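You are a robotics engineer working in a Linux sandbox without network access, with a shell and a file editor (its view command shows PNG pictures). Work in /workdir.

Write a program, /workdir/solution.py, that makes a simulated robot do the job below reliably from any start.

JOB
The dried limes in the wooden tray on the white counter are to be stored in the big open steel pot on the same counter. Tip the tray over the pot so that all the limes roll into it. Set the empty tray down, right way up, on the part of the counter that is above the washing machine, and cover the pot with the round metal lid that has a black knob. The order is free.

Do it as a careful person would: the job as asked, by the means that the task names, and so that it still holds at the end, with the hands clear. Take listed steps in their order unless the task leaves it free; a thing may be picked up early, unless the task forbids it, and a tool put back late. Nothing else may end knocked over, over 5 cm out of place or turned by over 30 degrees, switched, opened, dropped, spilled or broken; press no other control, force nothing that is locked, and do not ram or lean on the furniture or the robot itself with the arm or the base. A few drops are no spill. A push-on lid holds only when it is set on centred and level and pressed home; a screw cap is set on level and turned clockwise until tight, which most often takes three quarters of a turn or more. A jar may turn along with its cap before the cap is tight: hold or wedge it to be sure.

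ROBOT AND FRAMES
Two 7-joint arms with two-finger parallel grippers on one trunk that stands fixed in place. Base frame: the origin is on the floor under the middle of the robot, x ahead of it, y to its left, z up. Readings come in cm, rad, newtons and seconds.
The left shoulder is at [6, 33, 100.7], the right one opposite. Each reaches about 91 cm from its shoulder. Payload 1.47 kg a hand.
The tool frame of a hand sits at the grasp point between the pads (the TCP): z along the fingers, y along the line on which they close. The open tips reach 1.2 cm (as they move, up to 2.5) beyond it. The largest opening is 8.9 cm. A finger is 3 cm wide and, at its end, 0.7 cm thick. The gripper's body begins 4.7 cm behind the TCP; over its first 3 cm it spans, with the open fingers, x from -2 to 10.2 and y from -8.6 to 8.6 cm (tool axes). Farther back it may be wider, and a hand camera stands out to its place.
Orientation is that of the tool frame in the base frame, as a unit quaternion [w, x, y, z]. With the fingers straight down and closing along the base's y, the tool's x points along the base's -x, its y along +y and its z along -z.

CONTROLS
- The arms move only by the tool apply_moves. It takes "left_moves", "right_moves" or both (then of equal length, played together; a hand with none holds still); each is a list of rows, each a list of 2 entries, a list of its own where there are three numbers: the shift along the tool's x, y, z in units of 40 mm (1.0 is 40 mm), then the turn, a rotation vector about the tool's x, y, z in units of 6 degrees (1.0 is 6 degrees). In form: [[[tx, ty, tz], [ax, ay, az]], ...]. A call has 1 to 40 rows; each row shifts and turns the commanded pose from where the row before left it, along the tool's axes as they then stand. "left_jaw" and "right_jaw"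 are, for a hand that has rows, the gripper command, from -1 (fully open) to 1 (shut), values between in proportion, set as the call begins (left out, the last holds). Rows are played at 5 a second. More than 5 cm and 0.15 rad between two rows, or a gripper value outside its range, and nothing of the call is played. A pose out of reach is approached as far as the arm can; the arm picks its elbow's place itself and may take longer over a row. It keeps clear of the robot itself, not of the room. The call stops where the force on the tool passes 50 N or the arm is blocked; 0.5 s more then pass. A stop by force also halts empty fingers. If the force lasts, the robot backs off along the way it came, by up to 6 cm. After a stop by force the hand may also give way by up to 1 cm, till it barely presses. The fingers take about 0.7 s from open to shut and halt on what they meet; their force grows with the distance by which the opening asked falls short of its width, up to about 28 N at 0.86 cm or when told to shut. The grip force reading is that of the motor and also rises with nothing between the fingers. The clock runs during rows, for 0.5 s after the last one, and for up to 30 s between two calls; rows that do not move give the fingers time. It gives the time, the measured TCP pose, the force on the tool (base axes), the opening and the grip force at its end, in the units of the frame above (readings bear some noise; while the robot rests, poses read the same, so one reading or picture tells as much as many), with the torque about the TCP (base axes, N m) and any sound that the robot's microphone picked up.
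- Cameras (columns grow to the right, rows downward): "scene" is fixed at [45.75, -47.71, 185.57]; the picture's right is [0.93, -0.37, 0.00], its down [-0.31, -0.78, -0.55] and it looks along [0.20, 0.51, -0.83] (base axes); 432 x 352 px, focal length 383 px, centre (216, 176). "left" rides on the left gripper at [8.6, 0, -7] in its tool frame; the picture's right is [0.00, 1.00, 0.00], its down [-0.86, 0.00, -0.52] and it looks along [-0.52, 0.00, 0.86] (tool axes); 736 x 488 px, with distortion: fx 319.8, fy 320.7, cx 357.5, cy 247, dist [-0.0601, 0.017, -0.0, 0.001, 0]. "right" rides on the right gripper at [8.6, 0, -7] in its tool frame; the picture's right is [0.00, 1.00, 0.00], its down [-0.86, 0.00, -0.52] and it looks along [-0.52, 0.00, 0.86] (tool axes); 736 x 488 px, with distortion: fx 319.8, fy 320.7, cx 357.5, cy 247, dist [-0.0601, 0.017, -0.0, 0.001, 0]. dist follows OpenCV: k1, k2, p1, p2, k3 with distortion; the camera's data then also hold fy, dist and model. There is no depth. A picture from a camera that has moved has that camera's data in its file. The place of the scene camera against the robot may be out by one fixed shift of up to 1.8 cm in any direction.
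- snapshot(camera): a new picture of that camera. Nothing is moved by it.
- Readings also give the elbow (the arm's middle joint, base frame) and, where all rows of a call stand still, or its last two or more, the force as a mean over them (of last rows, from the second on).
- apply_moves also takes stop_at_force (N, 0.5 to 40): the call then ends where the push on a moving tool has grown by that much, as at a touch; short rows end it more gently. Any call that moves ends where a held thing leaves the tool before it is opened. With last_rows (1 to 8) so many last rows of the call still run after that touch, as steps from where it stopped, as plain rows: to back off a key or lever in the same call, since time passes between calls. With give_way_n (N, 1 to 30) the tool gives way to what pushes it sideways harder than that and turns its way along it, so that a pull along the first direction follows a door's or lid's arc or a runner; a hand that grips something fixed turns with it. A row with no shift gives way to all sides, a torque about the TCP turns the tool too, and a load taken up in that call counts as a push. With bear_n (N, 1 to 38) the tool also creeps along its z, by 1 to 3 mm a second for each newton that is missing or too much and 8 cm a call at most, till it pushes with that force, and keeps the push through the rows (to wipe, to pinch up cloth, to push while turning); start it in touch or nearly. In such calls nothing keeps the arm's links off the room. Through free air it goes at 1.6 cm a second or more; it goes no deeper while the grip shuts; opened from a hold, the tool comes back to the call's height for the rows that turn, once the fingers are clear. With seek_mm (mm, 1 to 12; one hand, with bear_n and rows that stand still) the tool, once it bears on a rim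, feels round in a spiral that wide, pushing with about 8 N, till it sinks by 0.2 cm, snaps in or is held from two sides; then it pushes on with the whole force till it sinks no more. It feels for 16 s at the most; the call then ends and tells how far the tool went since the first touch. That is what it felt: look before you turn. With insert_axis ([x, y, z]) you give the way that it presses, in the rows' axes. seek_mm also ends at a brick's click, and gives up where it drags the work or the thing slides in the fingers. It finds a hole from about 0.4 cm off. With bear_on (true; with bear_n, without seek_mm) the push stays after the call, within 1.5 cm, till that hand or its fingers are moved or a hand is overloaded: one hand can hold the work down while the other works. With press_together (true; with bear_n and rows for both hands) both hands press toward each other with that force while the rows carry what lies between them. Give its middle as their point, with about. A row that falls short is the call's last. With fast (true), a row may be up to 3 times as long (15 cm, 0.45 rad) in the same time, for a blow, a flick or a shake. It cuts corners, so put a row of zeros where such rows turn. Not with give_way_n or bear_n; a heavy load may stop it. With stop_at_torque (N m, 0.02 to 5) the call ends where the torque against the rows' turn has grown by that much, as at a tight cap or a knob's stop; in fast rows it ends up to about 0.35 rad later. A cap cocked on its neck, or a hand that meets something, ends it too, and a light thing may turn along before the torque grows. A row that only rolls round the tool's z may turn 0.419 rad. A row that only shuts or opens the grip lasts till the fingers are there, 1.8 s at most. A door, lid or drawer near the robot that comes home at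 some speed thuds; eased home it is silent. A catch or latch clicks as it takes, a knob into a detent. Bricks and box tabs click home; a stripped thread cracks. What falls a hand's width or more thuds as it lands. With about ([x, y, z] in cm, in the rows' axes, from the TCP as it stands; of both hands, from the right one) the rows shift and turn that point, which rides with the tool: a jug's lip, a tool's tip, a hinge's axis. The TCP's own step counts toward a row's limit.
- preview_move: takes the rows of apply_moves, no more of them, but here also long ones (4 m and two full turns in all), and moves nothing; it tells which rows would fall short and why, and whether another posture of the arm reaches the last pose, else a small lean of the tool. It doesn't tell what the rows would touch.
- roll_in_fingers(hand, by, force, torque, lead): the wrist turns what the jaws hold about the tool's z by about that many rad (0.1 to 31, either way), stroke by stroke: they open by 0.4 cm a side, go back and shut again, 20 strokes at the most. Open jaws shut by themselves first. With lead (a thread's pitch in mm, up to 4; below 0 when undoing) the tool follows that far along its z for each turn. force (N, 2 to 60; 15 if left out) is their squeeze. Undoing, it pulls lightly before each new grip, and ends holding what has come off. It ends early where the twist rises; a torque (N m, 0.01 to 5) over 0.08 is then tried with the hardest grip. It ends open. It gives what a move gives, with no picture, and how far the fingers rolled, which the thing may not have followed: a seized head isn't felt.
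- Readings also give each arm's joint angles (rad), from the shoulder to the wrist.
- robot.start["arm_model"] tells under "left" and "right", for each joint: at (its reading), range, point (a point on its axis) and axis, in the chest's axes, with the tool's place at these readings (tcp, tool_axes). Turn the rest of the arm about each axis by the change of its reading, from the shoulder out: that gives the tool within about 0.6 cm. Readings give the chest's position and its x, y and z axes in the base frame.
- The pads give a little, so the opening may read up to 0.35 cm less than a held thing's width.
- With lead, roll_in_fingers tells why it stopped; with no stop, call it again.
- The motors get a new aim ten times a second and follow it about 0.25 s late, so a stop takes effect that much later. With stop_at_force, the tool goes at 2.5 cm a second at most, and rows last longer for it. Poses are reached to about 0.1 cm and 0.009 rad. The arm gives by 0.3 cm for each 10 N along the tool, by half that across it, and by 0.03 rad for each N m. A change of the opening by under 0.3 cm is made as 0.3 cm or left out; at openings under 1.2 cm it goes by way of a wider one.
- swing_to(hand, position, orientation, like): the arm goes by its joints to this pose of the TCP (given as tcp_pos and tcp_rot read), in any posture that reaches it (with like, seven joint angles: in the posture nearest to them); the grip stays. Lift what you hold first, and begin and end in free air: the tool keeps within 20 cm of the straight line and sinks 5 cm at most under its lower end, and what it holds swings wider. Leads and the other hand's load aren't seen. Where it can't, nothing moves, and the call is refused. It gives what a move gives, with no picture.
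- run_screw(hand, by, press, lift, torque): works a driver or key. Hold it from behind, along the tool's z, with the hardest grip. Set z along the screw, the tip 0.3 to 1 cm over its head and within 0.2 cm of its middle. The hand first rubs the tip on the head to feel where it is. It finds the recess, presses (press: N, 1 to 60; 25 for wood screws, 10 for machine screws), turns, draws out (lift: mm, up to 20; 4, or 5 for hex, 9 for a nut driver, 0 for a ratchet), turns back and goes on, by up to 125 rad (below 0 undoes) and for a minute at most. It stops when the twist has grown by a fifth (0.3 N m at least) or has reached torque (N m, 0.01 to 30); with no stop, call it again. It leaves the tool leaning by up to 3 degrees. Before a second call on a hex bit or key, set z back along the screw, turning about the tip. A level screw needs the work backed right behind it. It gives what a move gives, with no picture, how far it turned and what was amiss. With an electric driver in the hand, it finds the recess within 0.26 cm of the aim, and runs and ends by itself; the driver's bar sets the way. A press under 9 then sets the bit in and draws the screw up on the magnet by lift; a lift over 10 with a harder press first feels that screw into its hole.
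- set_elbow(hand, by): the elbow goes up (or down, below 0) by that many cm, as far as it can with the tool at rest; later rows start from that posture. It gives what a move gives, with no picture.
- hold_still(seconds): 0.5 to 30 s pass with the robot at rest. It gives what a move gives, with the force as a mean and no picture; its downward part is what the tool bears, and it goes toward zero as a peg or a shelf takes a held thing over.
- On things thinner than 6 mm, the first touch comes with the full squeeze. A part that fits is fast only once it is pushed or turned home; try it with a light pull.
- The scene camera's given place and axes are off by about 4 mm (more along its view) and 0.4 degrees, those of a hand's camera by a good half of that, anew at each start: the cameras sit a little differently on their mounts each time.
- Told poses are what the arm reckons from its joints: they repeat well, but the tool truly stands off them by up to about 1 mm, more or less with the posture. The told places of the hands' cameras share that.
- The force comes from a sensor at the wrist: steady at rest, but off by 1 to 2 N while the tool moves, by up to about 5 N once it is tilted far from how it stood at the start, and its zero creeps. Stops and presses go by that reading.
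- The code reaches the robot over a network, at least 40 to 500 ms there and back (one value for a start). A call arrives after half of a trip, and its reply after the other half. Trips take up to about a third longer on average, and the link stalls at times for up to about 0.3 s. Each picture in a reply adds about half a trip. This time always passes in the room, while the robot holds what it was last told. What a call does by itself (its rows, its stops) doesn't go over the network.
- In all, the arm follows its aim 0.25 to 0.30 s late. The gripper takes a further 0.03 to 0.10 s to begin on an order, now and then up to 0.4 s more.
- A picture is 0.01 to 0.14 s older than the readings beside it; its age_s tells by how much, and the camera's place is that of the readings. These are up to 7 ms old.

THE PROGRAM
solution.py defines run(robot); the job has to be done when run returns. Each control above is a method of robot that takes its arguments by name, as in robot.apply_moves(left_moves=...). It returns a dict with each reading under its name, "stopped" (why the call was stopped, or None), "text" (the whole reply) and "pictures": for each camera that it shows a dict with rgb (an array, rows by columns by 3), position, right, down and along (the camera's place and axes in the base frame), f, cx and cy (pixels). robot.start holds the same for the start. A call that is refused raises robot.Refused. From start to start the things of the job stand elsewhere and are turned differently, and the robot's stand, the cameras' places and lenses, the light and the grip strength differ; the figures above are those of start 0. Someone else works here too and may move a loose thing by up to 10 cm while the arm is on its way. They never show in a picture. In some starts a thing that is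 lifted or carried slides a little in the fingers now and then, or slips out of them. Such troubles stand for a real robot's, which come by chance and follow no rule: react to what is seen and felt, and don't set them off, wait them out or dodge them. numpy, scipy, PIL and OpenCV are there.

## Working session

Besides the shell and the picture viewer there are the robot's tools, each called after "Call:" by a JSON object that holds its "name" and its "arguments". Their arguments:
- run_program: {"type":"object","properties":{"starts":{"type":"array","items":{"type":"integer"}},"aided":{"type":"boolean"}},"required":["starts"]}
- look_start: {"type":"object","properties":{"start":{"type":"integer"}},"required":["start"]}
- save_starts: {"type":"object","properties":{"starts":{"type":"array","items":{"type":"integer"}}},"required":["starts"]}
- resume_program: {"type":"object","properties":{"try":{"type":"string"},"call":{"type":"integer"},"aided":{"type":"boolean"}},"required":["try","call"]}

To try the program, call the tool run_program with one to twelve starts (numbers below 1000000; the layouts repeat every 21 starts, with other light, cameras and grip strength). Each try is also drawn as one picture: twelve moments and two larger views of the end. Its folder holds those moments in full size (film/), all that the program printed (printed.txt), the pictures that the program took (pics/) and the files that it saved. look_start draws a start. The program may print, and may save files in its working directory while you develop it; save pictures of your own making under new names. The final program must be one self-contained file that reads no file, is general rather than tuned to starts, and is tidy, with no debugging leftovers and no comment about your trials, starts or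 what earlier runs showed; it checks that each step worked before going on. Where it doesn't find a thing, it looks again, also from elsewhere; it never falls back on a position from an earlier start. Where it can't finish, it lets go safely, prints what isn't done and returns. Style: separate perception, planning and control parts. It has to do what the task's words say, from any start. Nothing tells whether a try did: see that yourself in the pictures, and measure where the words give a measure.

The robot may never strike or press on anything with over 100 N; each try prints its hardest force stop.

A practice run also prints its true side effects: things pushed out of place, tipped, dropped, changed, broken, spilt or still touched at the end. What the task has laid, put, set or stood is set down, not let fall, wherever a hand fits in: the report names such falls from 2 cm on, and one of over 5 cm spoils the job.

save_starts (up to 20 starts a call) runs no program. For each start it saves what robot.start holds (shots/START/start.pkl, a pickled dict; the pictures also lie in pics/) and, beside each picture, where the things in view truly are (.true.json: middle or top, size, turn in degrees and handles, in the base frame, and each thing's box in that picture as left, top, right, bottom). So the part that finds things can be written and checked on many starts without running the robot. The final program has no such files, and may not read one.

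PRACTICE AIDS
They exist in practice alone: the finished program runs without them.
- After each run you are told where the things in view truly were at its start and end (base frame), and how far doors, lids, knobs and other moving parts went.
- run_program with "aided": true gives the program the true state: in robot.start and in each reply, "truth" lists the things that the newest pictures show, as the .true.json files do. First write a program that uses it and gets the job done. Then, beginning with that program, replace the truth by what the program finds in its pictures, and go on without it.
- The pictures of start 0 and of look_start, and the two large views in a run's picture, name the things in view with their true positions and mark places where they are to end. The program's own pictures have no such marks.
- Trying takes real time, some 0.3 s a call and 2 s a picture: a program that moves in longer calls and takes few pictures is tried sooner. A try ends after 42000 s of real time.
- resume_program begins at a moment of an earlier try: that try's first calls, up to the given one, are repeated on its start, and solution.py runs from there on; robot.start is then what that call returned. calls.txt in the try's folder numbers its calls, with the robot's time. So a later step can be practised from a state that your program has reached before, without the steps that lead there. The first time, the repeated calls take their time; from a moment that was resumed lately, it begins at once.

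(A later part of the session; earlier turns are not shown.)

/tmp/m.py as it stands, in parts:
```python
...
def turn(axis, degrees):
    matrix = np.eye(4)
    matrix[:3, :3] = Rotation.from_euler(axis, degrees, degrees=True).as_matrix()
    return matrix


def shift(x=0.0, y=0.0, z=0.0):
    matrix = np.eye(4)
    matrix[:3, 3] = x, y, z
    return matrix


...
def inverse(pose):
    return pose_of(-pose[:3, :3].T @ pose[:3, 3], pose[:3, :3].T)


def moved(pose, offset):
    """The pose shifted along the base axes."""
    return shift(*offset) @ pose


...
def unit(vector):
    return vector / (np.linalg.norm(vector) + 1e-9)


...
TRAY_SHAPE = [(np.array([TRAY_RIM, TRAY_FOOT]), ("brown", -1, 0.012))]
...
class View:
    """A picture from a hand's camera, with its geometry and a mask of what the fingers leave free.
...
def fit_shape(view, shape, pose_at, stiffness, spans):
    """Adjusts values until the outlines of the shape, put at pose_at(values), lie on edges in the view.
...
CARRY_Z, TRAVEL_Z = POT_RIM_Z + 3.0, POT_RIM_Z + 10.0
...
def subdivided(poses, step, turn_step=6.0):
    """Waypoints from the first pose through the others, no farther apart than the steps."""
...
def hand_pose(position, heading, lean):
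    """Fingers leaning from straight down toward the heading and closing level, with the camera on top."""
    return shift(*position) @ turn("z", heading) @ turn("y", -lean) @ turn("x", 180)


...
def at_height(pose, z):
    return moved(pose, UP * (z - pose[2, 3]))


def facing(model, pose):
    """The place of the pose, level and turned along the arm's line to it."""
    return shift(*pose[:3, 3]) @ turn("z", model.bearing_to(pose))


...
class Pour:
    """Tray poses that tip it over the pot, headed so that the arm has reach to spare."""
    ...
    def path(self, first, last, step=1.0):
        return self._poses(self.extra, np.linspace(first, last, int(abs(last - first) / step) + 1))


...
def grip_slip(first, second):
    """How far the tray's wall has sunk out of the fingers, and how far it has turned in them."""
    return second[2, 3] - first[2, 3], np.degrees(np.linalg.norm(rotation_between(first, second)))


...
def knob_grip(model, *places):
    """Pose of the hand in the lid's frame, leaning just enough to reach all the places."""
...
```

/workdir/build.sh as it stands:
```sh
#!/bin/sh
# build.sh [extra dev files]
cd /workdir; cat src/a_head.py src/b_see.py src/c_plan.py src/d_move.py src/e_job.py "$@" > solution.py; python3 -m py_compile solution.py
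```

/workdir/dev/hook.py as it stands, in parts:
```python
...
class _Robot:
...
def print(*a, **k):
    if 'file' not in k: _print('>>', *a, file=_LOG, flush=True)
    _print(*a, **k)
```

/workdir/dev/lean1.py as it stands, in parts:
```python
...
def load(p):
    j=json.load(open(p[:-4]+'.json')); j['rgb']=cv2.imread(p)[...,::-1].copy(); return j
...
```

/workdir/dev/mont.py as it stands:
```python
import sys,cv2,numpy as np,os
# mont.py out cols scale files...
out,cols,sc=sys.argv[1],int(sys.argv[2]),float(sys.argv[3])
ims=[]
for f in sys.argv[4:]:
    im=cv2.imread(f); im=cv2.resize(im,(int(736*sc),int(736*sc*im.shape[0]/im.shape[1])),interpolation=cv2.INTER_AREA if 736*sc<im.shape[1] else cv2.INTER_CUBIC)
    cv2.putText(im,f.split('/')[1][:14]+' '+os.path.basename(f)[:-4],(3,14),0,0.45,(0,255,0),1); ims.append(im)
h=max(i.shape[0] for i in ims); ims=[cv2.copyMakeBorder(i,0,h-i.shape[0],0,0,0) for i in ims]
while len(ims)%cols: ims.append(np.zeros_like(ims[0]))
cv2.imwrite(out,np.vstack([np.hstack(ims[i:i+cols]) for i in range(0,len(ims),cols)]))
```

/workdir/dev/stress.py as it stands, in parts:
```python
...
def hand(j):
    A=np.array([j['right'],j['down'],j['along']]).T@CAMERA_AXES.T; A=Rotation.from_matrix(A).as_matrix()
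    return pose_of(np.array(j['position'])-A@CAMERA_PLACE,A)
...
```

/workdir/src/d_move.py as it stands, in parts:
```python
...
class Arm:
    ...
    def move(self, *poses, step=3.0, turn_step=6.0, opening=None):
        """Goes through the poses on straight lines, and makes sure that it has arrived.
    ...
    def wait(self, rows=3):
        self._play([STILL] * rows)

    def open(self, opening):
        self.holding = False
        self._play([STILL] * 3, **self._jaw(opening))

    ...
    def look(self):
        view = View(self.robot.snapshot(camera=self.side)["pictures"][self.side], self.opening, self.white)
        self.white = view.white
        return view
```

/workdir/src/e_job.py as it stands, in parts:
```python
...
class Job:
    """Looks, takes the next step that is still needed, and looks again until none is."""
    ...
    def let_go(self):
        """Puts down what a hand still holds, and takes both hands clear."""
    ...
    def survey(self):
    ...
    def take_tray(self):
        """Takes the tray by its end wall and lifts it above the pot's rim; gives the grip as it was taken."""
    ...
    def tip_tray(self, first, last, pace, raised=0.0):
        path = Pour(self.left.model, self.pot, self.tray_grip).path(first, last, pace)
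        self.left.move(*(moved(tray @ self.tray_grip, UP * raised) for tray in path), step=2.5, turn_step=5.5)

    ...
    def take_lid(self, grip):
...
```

View /workdir/v/a.png

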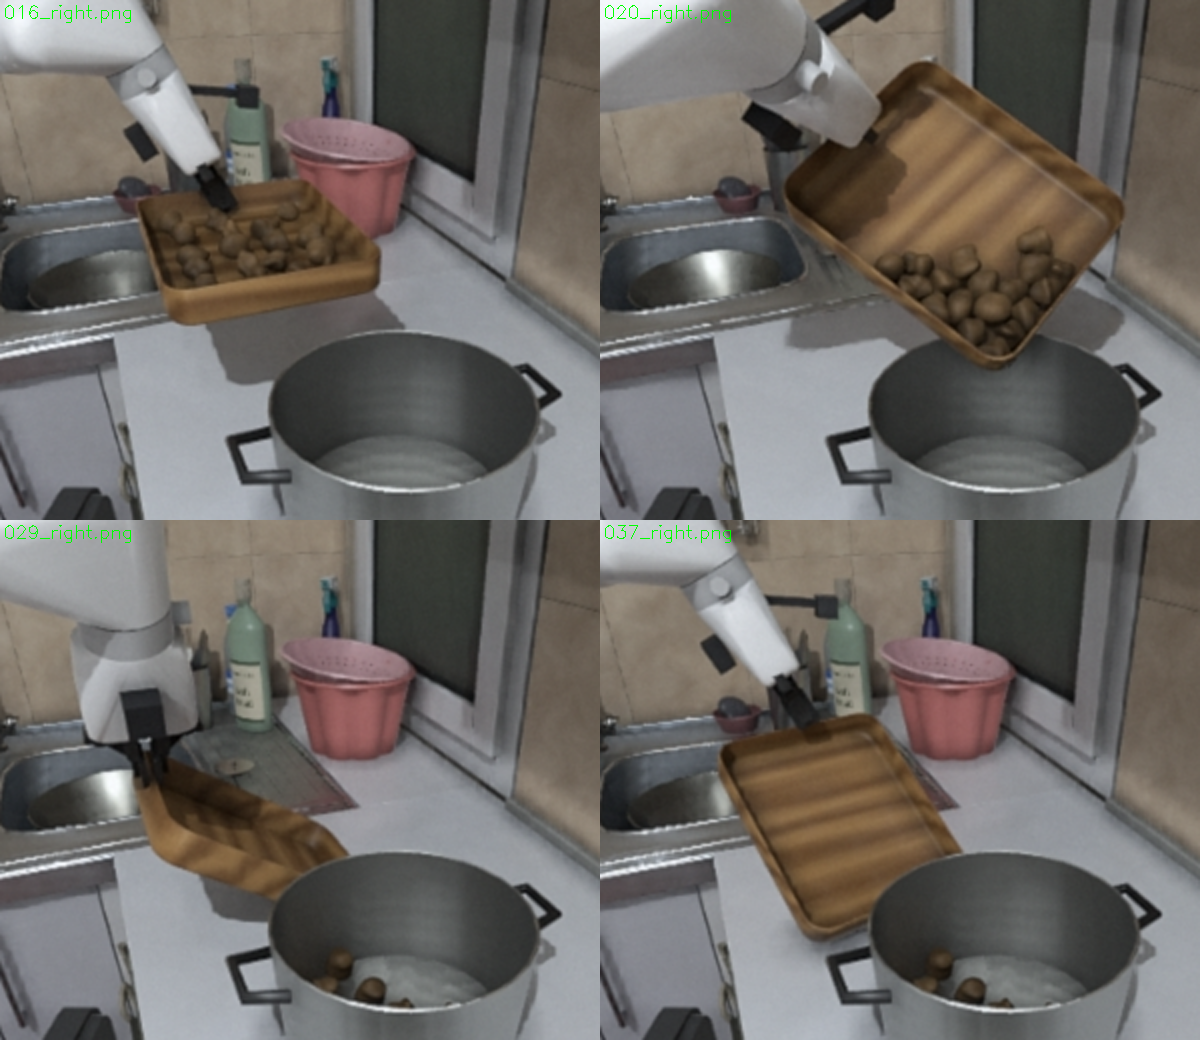

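```bash
cd /workdir
cat > dev/droop.py <<'E'
import sys,glob,pickle; sys.path[:0]=['/tmp','/workdir/dev']
from m import *
from insp import load
grip=hand_pose((-0.5,13.25,3.3),0,25)
def fit(view,hand,grip,start):
    def grip_at(v):
        return shift(v[2], 0, v[3]) @ grip @ turn("x", v[0]) @ turn("y", v[1])
    def grip2(v):
        g=shift(*grip[:3,3])@turn('x',start)@shift(*-grip[:3,3])@grip
        return shift(v[2], 0, v[3]) @ g @ turn("x", v[0]) @ turn("y", v[1])
    def pose_at(v):
        return moved(hand @ inverse(grip2(v)), v[4] * unit(hand[:3, 3] - view.position))
    f = fit_shape(view, TRAY_SHAPE, pose_at, (0, 0, 100, 0, 10), (16, 12, 9, 6, 4, 3, 3))
    return f,grip2(f.values)
for n,place in (('029',shift(78.5,30,CARRY_Z+1)@turn('z',90)),('037',shift(75,35.5,CARRY_Z+1)),('037',shift(73,35.5,CARRY_Z+1))):
    v=View(load(f'runs/045_start65/pics/{n}_right.png'),8.87)
    for s in (0,-15,-30,-45):
        f,g=fit(v,place@grip,grip,s)
        print(n,s,np.round(f.values,1),round(f.support,2),round(f.seen,2),np.round(grip_slip(grip,g),1))
E
cat src/a_head.py src/b_see.py src/c_plan.py src/d_move.py src/e_job.py > /tmp/m.py; python3 dev/droop.py
```

```text
029 0 [11.6 -0.1  0.   4.8 -0.3] 0.14 1.0 [ 4.8 11.6]
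029 -15 [-5.4  2.8  0.   3.9 -0. ] 0.31 1.0 [ 3.9 20.3]
029 -30 [-4.4  0.7  0.1  2.4 -0.1] 0.57 1.0 [ 2.4 34. ]
029 -45 [11.1  4.3 -0.   2.   0.3] 0.61 1.0 [ 2.  35.3]
037 0 [ 8.7 11.6  0.4  6.3 -0.4] 0.38 1.0 [ 6.3 14.5]
037 -15 [-1.8  4.1  0.2  4.9  0.4] 0.34 1.0 [ 4.9 17.2]
037 -30 [-6.3 -3.1  0.1  5.8 -0.3] 0.38 1.0 [ 5.8 35.9]
037 -45 [ 0.4 -4.8  0.   7.3 -0.1] 0.32 1.0 [ 7.3 44.9]
037 0 [-16.6   3.4   0.2   4.6   0.7] 0.58 1.0 [ 4.6 16.9]
037 -15 [-7.8 -3.3  0.2  4.8  0.3] 0.57 1.0 [ 4.8 22.4]
037 -30 [-8.2 -9.3  0.2  6.5 -0.8] 0.41 1.0 [ 6.5 38.4]
037 -45 [  0.7 -10.8   0.    7.6  -0.3] 0.3 1.0 [ 7.6 45.6]
```

```bash
cd /workdir && cat > dev/x7.py <<'E'

import os, re
CASES = [('tray', 0.5, 0), ('tray', 0.75, 0), ('tray', 1, 0), ('tray', 1, 25), ('tray', 1, 55), ('back', 1, 30),
         ('lid', 0.2, 0), ('lid', 0.3, 0), ('lid', 0.4, 0), ('lid', 0.5, 0), ('lid', 0.62, 0), ('lid', 0.8, 0)]
def inject(job, case):
    kind, share, tilt = case
    job.survey()
    if kind in ('tray', 'back'):
        job.take_tray(); arm = job.left
        goal = Pour(arm.model, job.pot, job.tray_grip).path(0, 1)[0] @ job.tray_grip
        way = subdivided([arm.pose, goal], 0.25, 0.5)
        arm.move(way[int(share * (len(way) - 1))], step=2)
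        if kind == 'back':
            job.tip_tray(0, 40, 1.6); job.tip_tray(40, 125, 1.3); arm.wait(); job.tip_tray(125, tilt, 4.0, 2.0); job.tray_empty = None
        elif tilt: job.tip_tray(0, tilt, 1.6)
        arm.open(3.0); job.tray_grip = None
    else:
        arm = job.right
        job.take_lid(knob_grip(arm.model, job.lid, job.pot))
        goal = at_height(facing(arm.model, job.pot), CARRY_Z) @ job.lid_grip
        way = subdivided([arm.pose, goal], 0.25, 0.5)
        arm.move(way[int(share * (len(way) - 1))], step=2)
        arm.open(6.5); job.lid_grip = None
    arm.wait(8)
def pick():
    m = re.search(r'start(\d+)', os.getcwd())
    return CASES[int(m.group(1)) % len(CASES) if m else np.random.default_rng().integers(len(CASES))]
def run(robot):
    job = Job(_Robot(robot)); case = pick(); print(case, os.getcwd()[-30:])
    try: inject(job, case)
    except job.failures as e: print('early', e)
    job.let_go()
    job.left.look(); job.right.look()
E
./build.sh dev/hook.py dev/x7.py
```

```text
(no output)
```

Call:
{"name": "run_program", "arguments": {"starts": [0,1,2,3,4,5,6,7,8,9,10,11], "aided": true}}

```text
start 0: the program ran to its end; ended at 46 s after 21 calls; force stops 0; side effects: dried lime tray was dropped, not set down; picture: runs/047_start0/film.png
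truly, at the start (base frame, cm): dried lime tray middle [76.0, 33.0, 89.5], turned 0.0 degrees; festive pot middle [82.0, 5.0, 94.0], turned 0.0 degrees; dried lime middle [83.0, 41.8, 89.0], turned 179.0 degrees; dried lime middle [74.0, 41.3, 88.8], turned 74.0 degrees; dried lime middle [68.6, 43.0, 89.1], turned -167.0 degrees; dried lime middle [78.8, 36.8, 89.1], turned 144.0 degrees; dried lime middle [74.6, 36.4, 88.8], turned -17.0 degrees; dried lime middle [69.3, 38.9, 88.8], turned 133.0 degrees; dried lime middle [83.0, 32.5, 89.3], turned 171.0 degrees; dried lime middle [78.8, 33.3, 89.1], turned -108.0 degrees; dried lime middle [74.0, 33.1, 89.3], turned -174.0 degrees; dried lime middle [68.7, 32.1, 88.9], turned 157.0 degrees; dried lime middle [82.7, 28.2, 89.3], turned -6.0 degrees; dried lime middle [77.1, 28.4, 88.9], turned -91.0 degrees; dried lime middle [74.6, 28.4, 88.8], turned -140.0 degrees; dried lime middle [69.2, 29.2, 88.9], turned -179.0 degrees
truly, at the end (base frame, cm): dried lime tray middle [77.8, 29.3, 89.5], turned 18.0 degrees; festive pot middle [82.0, 4.9, 94.0], turned 0.0 degrees; dried lime middle [78.3, 42.0, 89.0], turned 151.0 degrees; dried lime middle [71.2, 39.2, 89.2], turned 96.0 degrees; dried lime middle [66.2, 36.2, 89.1], turned 162.0 degrees; dried lime middle [75.5, 40.9, 89.4], turned -128.0 degrees; dried lime middle [73.2, 38.6, 89.1], turned 143.0 degrees; dried lime middle [67.5, 32.9, 88.8], turned 97.0 degrees; dried lime middle [82.0, 43.0, 89.8], turned -171.0 degrees; dried lime middle [76.8, 38.4, 89.3], turned -57.0 degrees; dried lime middle [73.0, 35.2, 89.4], turned -149.0 degrees; dried lime middle [69.6, 30.5, 89.2], turned 177.0 degrees; dried lime middle [83.9, 40.7, 89.6], turned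 31.0 degrees; dried lime middle [80.7, 40.3, 88.8], turned 0.0 degrees; dried lime middle [77.2, 25.1, 88.8], turned -171.0 degrees; dried lime middle [75.8, 28.4, 89.3], turned 89.0 degrees
('tray', 0.5, 0) /workdir/runs/047_start0

start 1: the program ran to its end; ended at 35 s after 17 calls; force stops 0; side effects: none; picture: runs/047_start1/film.png
truly, at the start (base frame, cm): dried lime tray middle [71.0, 33.0, 89.5], turned 0.0 degrees; festive pot middle [77.0, 5.0, 94.0], turned 0.0 degrees; dried lime middle [78.0, 41.8, 89.0], turned 179.0 degrees; dried lime middle [69.0, 41.3, 88.8], turned 74.0 degrees; dried lime middle [63.6, 43.0, 89.1], turned -167.0 degrees; dried lime middle [73.8, 36.8, 89.1], turned 144.0 degrees; dried lime middle [69.6, 36.4, 88.8], turned -17.0 degrees; dried lime middle [64.3, 38.9, 88.8], turned 133.0 degrees; dried lime middle [78.0, 32.5, 89.3], turned 171.0 degrees; dried lime middle [73.8, 33.3, 89.1], turned -108.0 degrees; dried lime middle [69.0, 33.1, 89.3], turned -174.0 degrees; dried lime middle [63.7, 32.1, 88.9], turned 157.0 degrees; dried lime middle [77.7, 28.2, 89.3], turned -6.0 degrees; dried lime middle [72.1, 28.4, 88.9], turned -91.0 degrees; dried lime middle [69.6, 28.4, 88.8], turned -140.0 degrees; dried lime middle [64.2, 29.2, 88.9], turned -179.0 degrees
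truly, at the end (base frame, cm): dried lime tray middle [71.2, 33.1, 89.5], turned 0.0 degrees; festive pot middle [77.0, 5.0, 94.0], turned 0.0 degrees; dried lime middle [78.2, 42.2, 89.0], turned 176.0 degrees; dried lime middle [69.1, 41.4, 88.8], turned 64.0 degrees; dried lime middle [63.7, 43.1, 89.1], turned -167.0 degrees; dried lime middle [74.0, 36.8, 89.1], turned 145.0 degrees; dried lime middle [69.6, 36.5, 88.8], turned -16.0 degrees; dried lime middle [64.7, 39.5, 88.8], turned 143.0 degrees; dried lime middle [78.2, 32.7, 89.3], turned 172.0 degrees; dried lime middle [74.2, 32.7, 89.2], turned -109.0 degrees; dried lime middle [69.1, 33.2, 89.3], turned -170.0 degrees; dried lime middle [64.4, 32.2, 88.9], turned 154.0 degrees; dried lime middle [78.0, 28.3, 89.3], turned -5.0 degrees; dried lime middle [72.4, 28.4, 88.9], turned -94.0 degrees; dried lime middle [69.7, 28.4, 88.8], turned -140.0 degrees; dried lime middle [64.4, 29.2, 88.9], turned -177.0 degrees
('tray', 0.75, 0) /workdir/runs/047_start1
early what the left hand held has slipped out

start 2: the program ran to its end; ended at 47 s after 22 calls; force stops 0; side effects: dried lime tray was dropped, not set down; picture: runs/047_start2/film.png
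truly, at the start (base frame, cm): dried lime tray middle [76.0, 33.0, 89.5], turned 0.0 degrees; festive pot middle [82.0, 5.0, 94.0], turned 0.0 degrees; dried lime middle [83.0, 41.8, 89.0], turned 179.0 degrees; dried lime middle [74.0, 41.3, 88.8], turned 74.0 degrees; dried lime middle [68.6, 43.0, 89.1], turned -167.0 degrees; dried lime middle [78.8, 36.8, 89.1], turned 144.0 degrees; dried lime middle [74.6, 36.4, 88.8], turned -17.0 degrees; dried lime middle [69.3, 38.9, 88.8], turned 133.0 degrees; dried lime middle [83.0, 32.5, 89.3], turned 171.0 degrees; dried lime middle [78.8, 33.3, 89.1], turned -108.0 degrees; dried lime middle [74.0, 33.1, 89.3], turned -174.0 degrees; dried lime middle [68.7, 32.1, 88.9], turned 157.0 degrees; dried lime middle [82.7, 28.2, 89.3], turned -6.0 degrees; dried lime middle [77.1, 28.4, 88.9], turned -91.0 degrees; dried lime middle [74.6, 28.4, 88.8], turned -140.0 degrees; dried lime middle [69.2, 29.2, 88.9], turned -179.0 degrees
truly, at the end (base frame, cm): dried lime tray middle [80.1, 29.0, 96.7], turned 42.0 degrees; festive pot middle [82.0, 5.0, 94.0], turned 0.0 degrees; dried lime middle [78.8, 42.9, 90.3], turned -166.0 degrees; dried lime middle [74.0, 38.1, 91.6], turned -177.0 degrees; dried lime middle [69.9, 34.3, 92.5], turned 146.0 degrees; dried lime middle [77.6, 40.9, 90.8], turned -174.0 degrees; dried lime middle [76.3, 38.6, 91.4], turned 8.0 degrees; dried lime middle [72.2, 36.2, 92.4], turned 90.0 degrees; dried lime middle [80.7, 41.3, 91.4], turned -28.0 degrees; dried lime middle [79.1, 38.6, 92.3], turned 0.0 degrees; dried lime middle [75.3, 36.0, 92.9], turned -34.0 degrees; dried lime middle [72.2, 33.7, 93.2], turned -113.0 degrees; dried lime middle [82.4, 38.8, 92.6], turned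 -119.0 degrees; dried lime middle [80.6, 37.1, 92.8], turned -83.0 degrees; dried lime middle [79.0, 35.9, 92.7], turned -138.0 degrees; dried lime middle [76.9, 34.2, 93.3], turned 151.0 degrees
('tray', 1, 0) /workdir/runs/047_start2

start 3: the program ran to its end; ended at 48 s after 22 calls; force stops 0; side effects: dried lime tray was dropped, not set down; picture: runs/047_start3/film.png
truly, at the start (base frame, cm): dried lime tray middle [71.0, 28.0, 89.5], turned 0.0 degrees; festive pot middle [77.0, 0.0, 94.0], turned 0.0 degrees; dried lime middle [78.0, 36.8, 89.0], turned 179.0 degrees; dried lime middle [69.0, 36.3, 88.8], turned 74.0 degrees; dried lime middle [63.6, 38.0, 89.1], turned -167.0 degrees; dried lime middle [73.8, 31.8, 89.1], turned 144.0 degrees; dried lime middle [69.6, 31.4, 88.8], turned -17.0 degrees; dried lime middle [64.3, 33.9, 88.8], turned 133.0 degrees; dried lime middle [78.0, 27.5, 89.3], turned 171.0 degrees; dried lime middle [73.8, 28.3, 89.1], turned -108.0 degrees; dried lime middle [69.0, 28.1, 89.3], turned -174.0 degrees; dried lime middle [63.7, 27.1, 88.9], turned 157.0 degrees; dried lime middle [77.7, 23.2, 89.3], turned -6.0 degrees; dried lime middle [72.1, 23.4, 88.9], turned -91.0 degrees; dried lime middle [69.6, 23.4, 88.8], turned -140.0 degrees; dried lime middle [64.2, 24.2, 88.9], turned -179.0 degrees
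truly, at the end (base frame, cm): dried lime tray middle [80.0, 27.2, 89.5], turned 44.0 degrees; festive pot middle [77.0, 0.0, 94.0], turned 0.0 degrees; dried lime middle [76.7, 40.6, 88.9], turned -25.0 degrees; dried lime middle [74.5, 38.6, 89.0], turned -79.0 degrees; dried lime middle [78.6, 41.9, 89.1], turned 144.0 degrees; dried lime middle [79.9, 36.7, 89.5], turned 176.0 degrees; dried lime middle [77.2, 38.2, 89.1], turned -7.0 degrees; dried lime middle [69.6, 32.2, 89.2], turned 107.0 degrees; dried lime middle [80.2, 39.6, 89.4], turned 172.0 degrees; dried lime middle [77.6, 39.4, 91.4], turned 165.0 degrees; dried lime middle [82.2, 34.9, 89.5], turned 120.0 degrees; dried lime middle [76.7, 35.4, 89.2], turned 170.0 degrees; dried lime middle [85.0, 35.6, 89.3], turned 99.0 degrees; dried lime middle [86.6, 33.0, 89.7], turned 3.0 degrees; dried lime middle [82.1, 30.9, 88.9], turned -7.0 degrees; dried lime middle [79.3, 33.8, 89.1], turned 158.0 degrees
('tray', 1, 25) /workdir/runs/047_start3

start 4: the program ran to its end; ended at 49 s after 22 calls; force stops 0; side effects: dried lime tray was dropped, not set down; picture: runs/047_start4/film.png
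truly, at the start (base frame, cm): dried lime tray middle [71.0, 28.0, 89.5], turned 0.0 degrees; festive pot middle [77.0, 0.0, 94.0], turned 0.0 degrees; dried lime middle [78.0, 36.8, 89.0], turned 179.0 degrees; dried lime middle [69.0, 36.3, 88.8], turned 74.0 degrees; dried lime middle [63.6, 38.0, 89.1], turned -167.0 degrees; dried lime middle [73.8, 31.8, 89.1], turned 144.0 degrees; dried lime middle [69.6, 31.4, 88.8], turned -17.0 degrees; dried lime middle [64.3, 33.9, 88.8], turned 133.0 degrees; dried lime middle [78.0, 27.5, 89.3], turned 171.0 degrees; dried lime middle [73.8, 28.3, 89.1], turned -108.0 degrees; dried lime middle [69.0, 28.1, 89.3], turned -174.0 degrees; dried lime middle [63.7, 27.1, 88.9], turned 157.0 degrees; dried lime middle [77.7, 23.2, 89.3], turned -6.0 degrees; dried lime middle [72.1, 23.4, 88.9], turned -91.0 degrees; dried lime middle [69.6, 23.4, 88.8], turned -140.0 degrees; dried lime middle [64.2, 24.2, 88.9], turned -179.0 degrees
truly, at the end (base frame, cm): dried lime tray middle [80.7, 24.7, 89.5], turned 0.0 degrees; festive pot middle [77.0, 0.0, 94.0], turned 0.0 degrees; dried lime middle [77.8, 33.5, 88.9], turned 170.0 degrees; dried lime middle [71.2, 36.3, 89.1], turned -64.0 degrees; dried lime middle [74.2, 36.6, 89.4], turned 103.0 degrees; dried lime middle [83.5, 33.2, 89.0], turned -141.0 degrees; dried lime middle [82.0, 36.8, 89.1], turned 106.0 degrees; dried lime middle [76.7, 35.8, 88.8], turned 91.0 degrees; dried lime middle [87.4, 36.0, 90.6], turned -119.0 degrees; dried lime middle [79.5, 52.7, 87.7], turned 83.0 degrees; dried lime middle [84.6, 36.3, 89.4], turned -52.0 degrees; dried lime middle [79.1, 36.2, 89.7], turned -110.0 degrees; dried lime middle [90.0, 36.2, 89.4], turned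 57.0 degrees; dried lime middle [86.7, 33.6, 88.7], turned -101.0 degrees; dried lime middle [100.1, 63.0, 88.5], turned -156.0 degrees; dried lime middle [80.4, 32.0, 89.1], turned 119.0 degrees
('tray', 1, 55) /workdir/runs/047_start4

start 5: the program ran to its end; ended at 73 s after 26 calls; force stops 0; side effects: dried lime tray was dropped, not set down; picture: runs/047_start5/film.png
truly, at the start (base frame, cm): dried lime tray middle [71.0, 33.0, 89.5], turned 0.0 degrees; festive pot middle [77.0, 5.0, 94.0], turned 0.0 degrees; dried lime middle [78.0, 41.8, 89.0], turned 179.0 degrees; dried lime middle [69.0, 41.3, 88.8], turned 74.0 degrees; dried lime middle [63.6, 43.0, 89.1], turned -167.0 degrees; dried lime middle [73.8, 36.8, 89.1], turned 144.0 degrees; dried lime middle [69.6, 36.4, 88.8], turned -17.0 degrees; dried lime middle [64.3, 38.9, 88.8], turned 133.0 degrees; dried lime middle [78.0, 32.5, 89.3], turned 171.0 degrees; dried lime middle [73.8, 33.3, 89.1], turned -108.0 degrees; dried lime middle [69.0, 33.1, 89.3], turned -174.0 degrees; dried lime middle [63.7, 32.1, 88.9], turned 157.0 degrees; dried lime middle [77.7, 28.2, 89.3], turned -6.0 degrees; dried lime middle [72.1, 28.4, 88.9], turned -91.0 degrees; dried lime middle [69.6, 28.4, 88.8], turned -140.0 degrees; dried lime middle [64.2, 29.2, 88.9], turned -179.0 degrees
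truly, at the end (base frame, cm): dried lime tray middle [73.4, 31.4, 96.0], turned 40.0 degrees; festive pot middle [77.0, 5.0, 94.0], turned 0.0 degrees; dried lime middle [76.4, -2.2, 89.0], turned 14.0 degrees; dried lime middle [69.6, 5.8, 89.2], turned -177.0 degrees; dried lime middle [71.5, 2.0, 89.2], turned 177.0 degrees; dried lime middle [72.1, -1.4, 89.3], turned 72.0 degrees; dried lime middle [68.8, 2.5, 88.8], turned 39.0 degrees; dried lime middle [72.9, 5.0, 89.5], turned -125.0 degrees; dried lime middle [73.9, -3.2, 89.5], turned 35.0 degrees; dried lime middle [84.7, 0.3, 89.0], turned 61.0 degrees; dried lime middle [74.8, 12.5, 88.9], turned -134.0 degrees; dried lime middle [74.3, 0.9, 89.1], turned 127.0 degrees; dried lime middle [79.4, -2.8, 89.3], turned 116.0 degrees; dried lime middle [77.1, 2.8, 89.2], turned 54.0 degrees; dried lime middle [79.7, 6.5, 89.1], turned -21.0 degrees; dried lime middle [76.6, -0.2, 89.1], turned -121.0 degrees
('back', 1, 30) /workdir/runs/047_start5

start 6: the program ran to its end; ended at 23 s after 15 calls; force stops 0; side effects: none; picture: runs/047_start6/film.png
truly, at the start (base frame, cm): dried lime tray middle [71.0, 38.0, 89.5], turned 0.0 degrees; festive pot middle [77.0, 10.0, 94.0], turned 0.0 degrees; dried lime middle [78.0, 46.8, 89.0], turned 179.0 degrees; dried lime middle [69.0, 46.3, 88.8], turned 74.0 degrees; dried lime middle [63.6, 48.0, 89.1], turned -167.0 degrees; dried lime middle [73.8, 41.8, 89.1], turned 144.0 degrees; dried lime middle [69.6, 41.4, 88.8], turned -17.0 degrees; dried lime middle [64.3, 43.9, 88.8], turned 133.0 degrees; dried lime middle [78.0, 37.5, 89.3], turned 171.0 degrees; dried lime middle [73.8, 38.3, 89.1], turned -108.0 degrees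; dried lime middle [69.0, 38.1, 89.3], turned -174.0 degrees; dried lime middle [63.7, 37.1, 88.9], turned 157.0 degrees; dried lime middle [77.7, 33.2, 89.3], turned -6.0 degrees; dried lime middle [72.1, 33.4, 88.9], turned -91.0 degrees; dried lime middle [69.6, 33.4, 88.8], turned -140.0 degrees; dried lime middle [64.2, 34.2, 88.9], turned -179.0 degrees
truly, at the end (base frame, cm): dried lime tray middle [71.0, 38.0, 89.5], turned 0.0 degrees; festive pot middle [77.0, 10.0, 94.0], turned 0.0 degrees; dried lime middle [78.0, 46.8, 89.0], turned 179.0 degrees; dried lime middle [69.0, 46.3, 88.8], turned 74.0 degrees; dried lime middle [63.6, 48.0, 89.1], turned -167.0 degrees; dried lime middle [73.8, 41.8, 89.1], turned 144.0 degrees; dried lime middle [69.6, 41.4, 88.8], turned -17.0 degrees; dried lime middle [64.3, 43.9, 88.8], turned 133.0 degrees; dried lime middle [78.0, 37.5, 89.3], turned 171.0 degrees; dried lime middle [73.8, 38.3, 89.1], turned -108.0 degrees; dried lime middle [69.0, 38.1, 89.3], turned -174.0 degrees; dried lime middle [63.7, 37.1, 88.9], turned 157.0 degrees; dried lime middle [77.7, 33.2, 89.3], turned -6.0 degrees; dried lime middle [72.1, 33.4, 88.9], turned -91.0 degrees; dried lime middle [69.6, 33.4, 88.8], turned -140.0 degrees; dried lime middle [64.2, 34.2, 88.9], turned -179.0 degrees
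('lid', 0.2, 0) /workdir/runs/047_start6
early what the right hand held has slipped out

start 7: the program ran to its end; ended at 34 s after 19 calls; force stops 0; side effects: none; picture: runs/047_start7/film.png
truly, at the start (base frame, cm): dried lime tray middle [76.0, 33.0, 89.5], turned 0.0 degrees; festive pot middle [82.0, 5.0, 94.0], turned 0.0 degrees; dried lime middle [83.0, 41.8, 89.0], turned 179.0 degrees; dried lime middle [74.0, 41.3, 88.8], turned 74.0 degrees; dried lime middle [68.6, 43.0, 89.1], turned -167.0 degrees; dried lime middle [78.8, 36.8, 89.1], turned 144.0 degrees; dried lime middle [74.6, 36.4, 88.8], turned -17.0 degrees; dried lime middle [69.3, 38.9, 88.8], turned 133.0 degrees; dried lime middle [83.0, 32.5, 89.3], turned 171.0 degrees; dried lime middle [78.8, 33.3, 89.1], turned -108.0 degrees; dried lime middle [74.0, 33.1, 89.3], turned -174.0 degrees; dried lime middle [68.7, 32.1, 88.9], turned 157.0 degrees; dried lime middle [82.7, 28.2, 89.3], turned -6.0 degrees; dried lime middle [77.1, 28.4, 88.9], turned -91.0 degrees; dried lime middle [74.6, 28.4, 88.8], turned -140.0 degrees; dried lime middle [69.2, 29.2, 88.9], turned -179.0 degrees
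truly, at the end (base frame, cm): dried lime tray middle [76.0, 33.0, 89.5], turned 0.0 degrees; festive pot middle [82.0, 5.1, 94.0], turned 0.0 degrees; dried lime middle [83.0, 41.8, 89.0], turned 179.0 degrees; dried lime middle [74.0, 41.3, 88.8], turned 74.0 degrees; dried lime middle [68.6, 43.0, 89.1], turned -167.0 degrees; dried lime middle [78.8, 36.8, 89.1], turned 144.0 degrees; dried lime middle [74.6, 36.4, 88.8], turned -17.0 degrees; dried lime middle [69.3, 38.9, 88.8], turned 133.0 degrees; dried lime middle [83.0, 32.5, 89.3], turned 171.0 degrees; dried lime middle [78.8, 33.3, 89.1], turned -108.0 degrees; dried lime middle [74.0, 33.1, 89.3], turned -174.0 degrees; dried lime middle [68.7, 32.1, 88.9], turned 157.0 degrees; dried lime middle [82.7, 28.2, 89.3], turned -6.0 degrees; dried lime middle [77.1, 28.4, 88.9], turned -91.0 degrees; dried lime middle [74.6, 28.4, 88.8], turned -140.0 degrees; dried lime middle [69.2, 29.2, 88.9], turned -179.0 degrees
('lid', 0.3, 0) /workdir/runs/047_start7

start 8: the program ran to its end; ended at 25 s after 15 calls; force stops 0; side effects: none; picture: runs/047_start8/film.png
truly, at the start (base frame, cm): dried lime tray middle [76.0, 33.0, 89.5], turned 0.0 degrees; festive pot middle [82.0, 5.0, 94.0], turned 0.0 degrees; dried lime middle [83.0, 41.8, 89.0], turned 179.0 degrees; dried lime middle [74.0, 41.3, 88.8], turned 74.0 degrees; dried lime middle [68.6, 43.0, 89.1], turned -167.0 degrees; dried lime middle [78.8, 36.8, 89.1], turned 144.0 degrees; dried lime middle [74.6, 36.4, 88.8], turned -17.0 degrees; dried lime middle [69.3, 38.9, 88.8], turned 133.0 degrees; dried lime middle [83.0, 32.5, 89.3], turned 171.0 degrees; dried lime middle [78.8, 33.3, 89.1], turned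 -108.0 degrees; dried lime middle [74.0, 33.1, 89.3], turned -174.0 degrees; dried lime middle [68.7, 32.1, 88.9], turned 157.0 degrees; dried lime middle [82.7, 28.2, 89.3], turned -6.0 degrees; dried lime middle [77.1, 28.4, 88.9], turned -91.0 degrees; dried lime middle [74.6, 28.4, 88.8], turned -140.0 degrees; dried lime middle [69.2, 29.2, 88.9], turned -179.0 degrees
truly, at the end (base frame, cm): dried lime tray middle [76.0, 33.0, 89.5], turned 0.0 degrees; festive pot middle [82.0, 5.0, 94.0], turned 0.0 degrees; dried lime middle [83.0, 41.8, 89.0], turned 179.0 degrees; dried lime middle [74.0, 41.3, 88.8], turned 74.0 degrees; dried lime middle [68.6, 43.0, 89.1], turned -167.0 degrees; dried lime middle [78.8, 36.8, 89.1], turned 144.0 degrees; dried lime middle [74.6, 36.4, 88.8], turned -17.0 degrees; dried lime middle [69.3, 38.9, 88.8], turned 133.0 degrees; dried lime middle [83.0, 32.5, 89.3], turned 171.0 degrees; dried lime middle [78.8, 33.3, 89.1], turned -108.0 degrees; dried lime middle [74.0, 33.1, 89.3], turned -174.0 degrees; dried lime middle [68.7, 32.1, 88.9], turned 157.0 degrees; dried lime middle [82.7, 28.2, 89.3], turned -6.0 degrees; dried lime middle [77.1, 28.4, 88.9], turned -91.0 degrees; dried lime middle [74.6, 28.4, 88.8], turned -140.0 degrees; dried lime middle [69.2, 29.2, 88.9], turned -179.0 degrees
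('lid', 0.4, 0) /workdir/runs/047_start8
early what the right hand held has slipped out

start 9: the program ran to its end; ended at 34 s after 18 calls; force stops 0; side effects: none; picture: runs/047_start9/film.png
truly, at the start (base frame, cm): dried lime tray middle [71.0, 38.0, 89.5], turned 0.0 degrees; festive pot middle [77.0, 10.0, 94.0], turned 0.0 degrees; dried lime middle [78.0, 46.8, 89.0], turned 179.0 degrees; dried lime middle [69.0, 46.3, 88.8], turned 74.0 degrees; dried lime middle [63.6, 48.0, 89.1], turned -167.0 degrees; dried lime middle [73.8, 41.8, 89.1], turned 144.0 degrees; dried lime middle [69.6, 41.4, 88.8], turned -17.0 degrees; dried lime middle [64.3, 43.9, 88.8], turned 133.0 degrees; dried lime middle [78.0, 37.5, 89.3], turned 171.0 degrees; dried lime middle [73.8, 38.3, 89.1], turned -108.0 degrees; dried lime middle [69.0, 38.1, 89.3], turned -174.0 degrees; dried lime middle [63.7, 37.1, 88.9], turned 157.0 degrees; dried lime middle [77.7, 33.2, 89.3], turned -6.0 degrees; dried lime middle [72.1, 33.4, 88.9], turned -91.0 degrees; dried lime middle [69.6, 33.4, 88.8], turned -140.0 degrees; dried lime middle [64.2, 34.2, 88.9], turned -179.0 degrees
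truly, at the end (base frame, cm): dried lime tray middle [71.0, 38.0, 89.5], turned 0.0 degrees; festive pot middle [77.0, 10.1, 94.0], turned 0.0 degrees; dried lime middle [78.0, 46.8, 89.0], turned 179.0 degrees; dried lime middle [69.0, 46.3, 88.8], turned 74.0 degrees; dried lime middle [63.6, 48.0, 89.1], turned -167.0 degrees; dried lime middle [73.8, 41.8, 89.1], turned 144.0 degrees; dried lime middle [69.6, 41.4, 88.8], turned -17.0 degrees; dried lime middle [64.3, 43.9, 88.8], turned 133.0 degrees; dried lime middle [78.0, 37.5, 89.3], turned 171.0 degrees; dried lime middle [73.8, 38.3, 89.1], turned -108.0 degrees; dried lime middle [69.0, 38.1, 89.3], turned -174.0 degrees; dried lime middle [63.7, 37.1, 88.9], turned 157.0 degrees; dried lime middle [77.7, 33.2, 89.3], turned -6.0 degrees; dried lime middle [72.1, 33.4, 88.9], turned -91.0 degrees; dried lime middle [69.6, 33.4, 88.8], turned -140.0 degrees; dried lime middle [64.2, 34.2, 88.9], turned -179.0 degrees
('lid', 0.5, 0) /workdir/runs/047_start9

start 10: the program ran to its end; ended at 35 s after 18 calls; force stops 0; side effects: none; picture: runs/047_start10/film.png
truly, at the start (base frame, cm): dried lime tray middle [71.0, 33.0, 89.5], turned 0.0 degrees; festive pot middle [77.0, 5.0, 94.0], turned 0.0 degrees; dried lime middle [78.0, 41.8, 89.0], turned 179.0 degrees; dried lime middle [69.0, 41.3, 88.8], turned 74.0 degrees; dried lime middle [63.6, 43.0, 89.1], turned -167.0 degrees; dried lime middle [73.8, 36.8, 89.1], turned 144.0 degrees; dried lime middle [69.6, 36.4, 88.8], turned -17.0 degrees; dried lime middle [64.3, 38.9, 88.8], turned 133.0 degrees; dried lime middle [78.0, 32.5, 89.3], turned 171.0 degrees; dried lime middle [73.8, 33.3, 89.1], turned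 -108.0 degrees; dried lime middle [69.0, 33.1, 89.3], turned -174.0 degrees; dried lime middle [63.7, 32.1, 88.9], turned 157.0 degrees; dried lime middle [77.7, 28.2, 89.3], turned -6.0 degrees; dried lime middle [72.1, 28.4, 88.9], turned -91.0 degrees; dried lime middle [69.6, 28.4, 88.8], turned -140.0 degrees; dried lime middle [64.2, 29.2, 88.9], turned -179.0 degrees
truly, at the end (base frame, cm): dried lime tray middle [71.0, 33.0, 89.5], turned 0.0 degrees; festive pot middle [77.0, 5.0, 94.0], turned 0.0 degrees; dried lime middle [78.0, 41.8, 89.0], turned 179.0 degrees; dried lime middle [69.0, 41.3, 88.8], turned 74.0 degrees; dried lime middle [63.6, 43.0, 89.1], turned -167.0 degrees; dried lime middle [73.8, 36.8, 89.1], turned 144.0 degrees; dried lime middle [69.6, 36.4, 88.8], turned -17.0 degrees; dried lime middle [64.3, 38.9, 88.8], turned 133.0 degrees; dried lime middle [78.0, 32.5, 89.3], turned 171.0 degrees; dried lime middle [73.8, 33.3, 89.1], turned -108.0 degrees; dried lime middle [69.0, 33.1, 89.3], turned -174.0 degrees; dried lime middle [63.7, 32.1, 88.9], turned 157.0 degrees; dried lime middle [77.7, 28.2, 89.3], turned -6.0 degrees; dried lime middle [72.1, 28.4, 88.9], turned -91.0 degrees; dried lime middle [69.6, 28.4, 88.8], turned -140.0 degrees; dried lime middle [64.2, 29.2, 88.9], turned -179.0 degrees
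('lid', 0.62, 0) /workdir/runs/047_start10

start 11: the program ran to its end; ended at 38 s after 19 calls; force stops 0; side effects: none; picture: runs/047_start11/film.png
truly, at the start (base frame, cm): dried lime tray middle [71.0, 28.0, 89.5], turned 0.0 degrees; festive pot middle [77.0, 0.0, 94.0], turned 0.0 degrees; dried lime middle [78.0, 36.8, 89.0], turned 179.0 degrees; dried lime middle [69.0, 36.3, 88.8], turned 74.0 degrees; dried lime middle [63.6, 38.0, 89.1], turned -167.0 degrees; dried lime middle [73.8, 31.8, 89.1], turned 144.0 degrees; dried lime middle [69.6, 31.4, 88.8], turned -17.0 degrees; dried lime middle [64.3, 33.9, 88.8], turned 133.0 degrees; dried lime middle [78.0, 27.5, 89.3], turned 171.0 degrees; dried lime middle [73.8, 28.3, 89.1], turned -108.0 degrees; dried lime middle [69.0, 28.1, 89.3], turned -174.0 degrees; dried lime middle [63.7, 27.1, 88.9], turned 157.0 degrees; dried lime middle [77.7, 23.2, 89.3], turned -6.0 degrees; dried lime middle [72.1, 23.4, 88.9], turned -91.0 degrees; dried lime middle [69.6, 23.4, 88.8], turned -140.0 degrees; dried lime middle [64.2, 24.2, 88.9], turned -179.0 degrees
truly, at the end (base frame, cm): dried lime tray middle [71.0, 28.0, 89.5], turned 0.0 degrees; festive pot middle [77.0, 0.0, 94.0], turned 0.0 degrees; dried lime middle [78.0, 36.8, 89.0], turned 179.0 degrees; dried lime middle [69.0, 36.3, 88.8], turned 74.0 degrees; dried lime middle [63.6, 38.0, 89.1], turned -167.0 degrees; dried lime middle [73.8, 31.8, 89.1], turned 144.0 degrees; dried lime middle [69.6, 31.4, 88.8], turned -17.0 degrees; dried lime middle [64.3, 33.9, 88.8], turned 133.0 degrees; dried lime middle [78.0, 27.5, 89.3], turned 171.0 degrees; dried lime middle [73.8, 28.3, 89.1], turned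 -108.0 degrees; dried lime middle [69.0, 28.1, 89.3], turned -174.0 degrees; dried lime middle [63.7, 27.1, 88.9], turned 157.0 degrees; dried lime middle [77.7, 23.2, 89.3], turned -6.0 degrees; dried lime middle [72.1, 23.4, 88.9], turned -91.0 degrees; dried lime middle [69.6, 23.4, 88.8], turned -140.0 degrees; dried lime middle [64.2, 24.2, 88.9], turned -179.0 degrees
('lid', 0.8, 0) /workdir/runs/047_start11
```

```bash
cd /workdir; python3 dev/mont.py v/a.png 4 0.6 $(for s in 0 2 3 4 5; do ls runs/047_start$s/pics/*_left.png | tail -1; done) $(for s in 7 9 10 11 2 5; do ls runs/047_start$s/pics/*_right.png | tail -1; done) $(ls runs/047_start9/pics/*_left.png | tail -1); for s in 7 9 10 11; do tail -2 runs/047_start$s/log.txt | cut -c1-300; done
```

```text
18 snap left ('tray', [76.0, 33.0, 89.5], 0.0, 0) (' pot', [82.0, 5.1, 94.0], 0.0, 0)
19 snap right ('tray', [76.0, 33.0, 89.5], 0.0, 0) (' pot', [82.0, 5.1, 94.0], 0.0, 0)
17 snap left ('tray', [71.0, 38.0, 89.5], 0.0, 0) (' pot', [77.0, 10.1, 94.0], 0.0, 0)
18 snap right ('tray', [71.0, 38.0, 89.5], 0.0, 0) (' pot', [77.0, 10.1, 94.0], 0.0, 0)
17 snap left ('tray', [71.0, 33.0, 89.5], 0.0, 0) (' pot', [77.0, 5.0, 94.0], 0.0, 0)
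18 snap right ('tray', [71.0, 33.0, 89.5], 0.0, 0) (' pot', [77.0, 5.0, 94.0], 0.0, 0)
18 snap left ('tray', [71.0, 28.0, 89.5], 0.0, 0) (' pot', [77.0, 0.0, 94.0], 0.0, 0)
19 snap right ('tray', [71.0, 28.0, 89.5], 0.0, 0) (' pot', [77.0, 0.0, 94.0], 0.0, 0)
```

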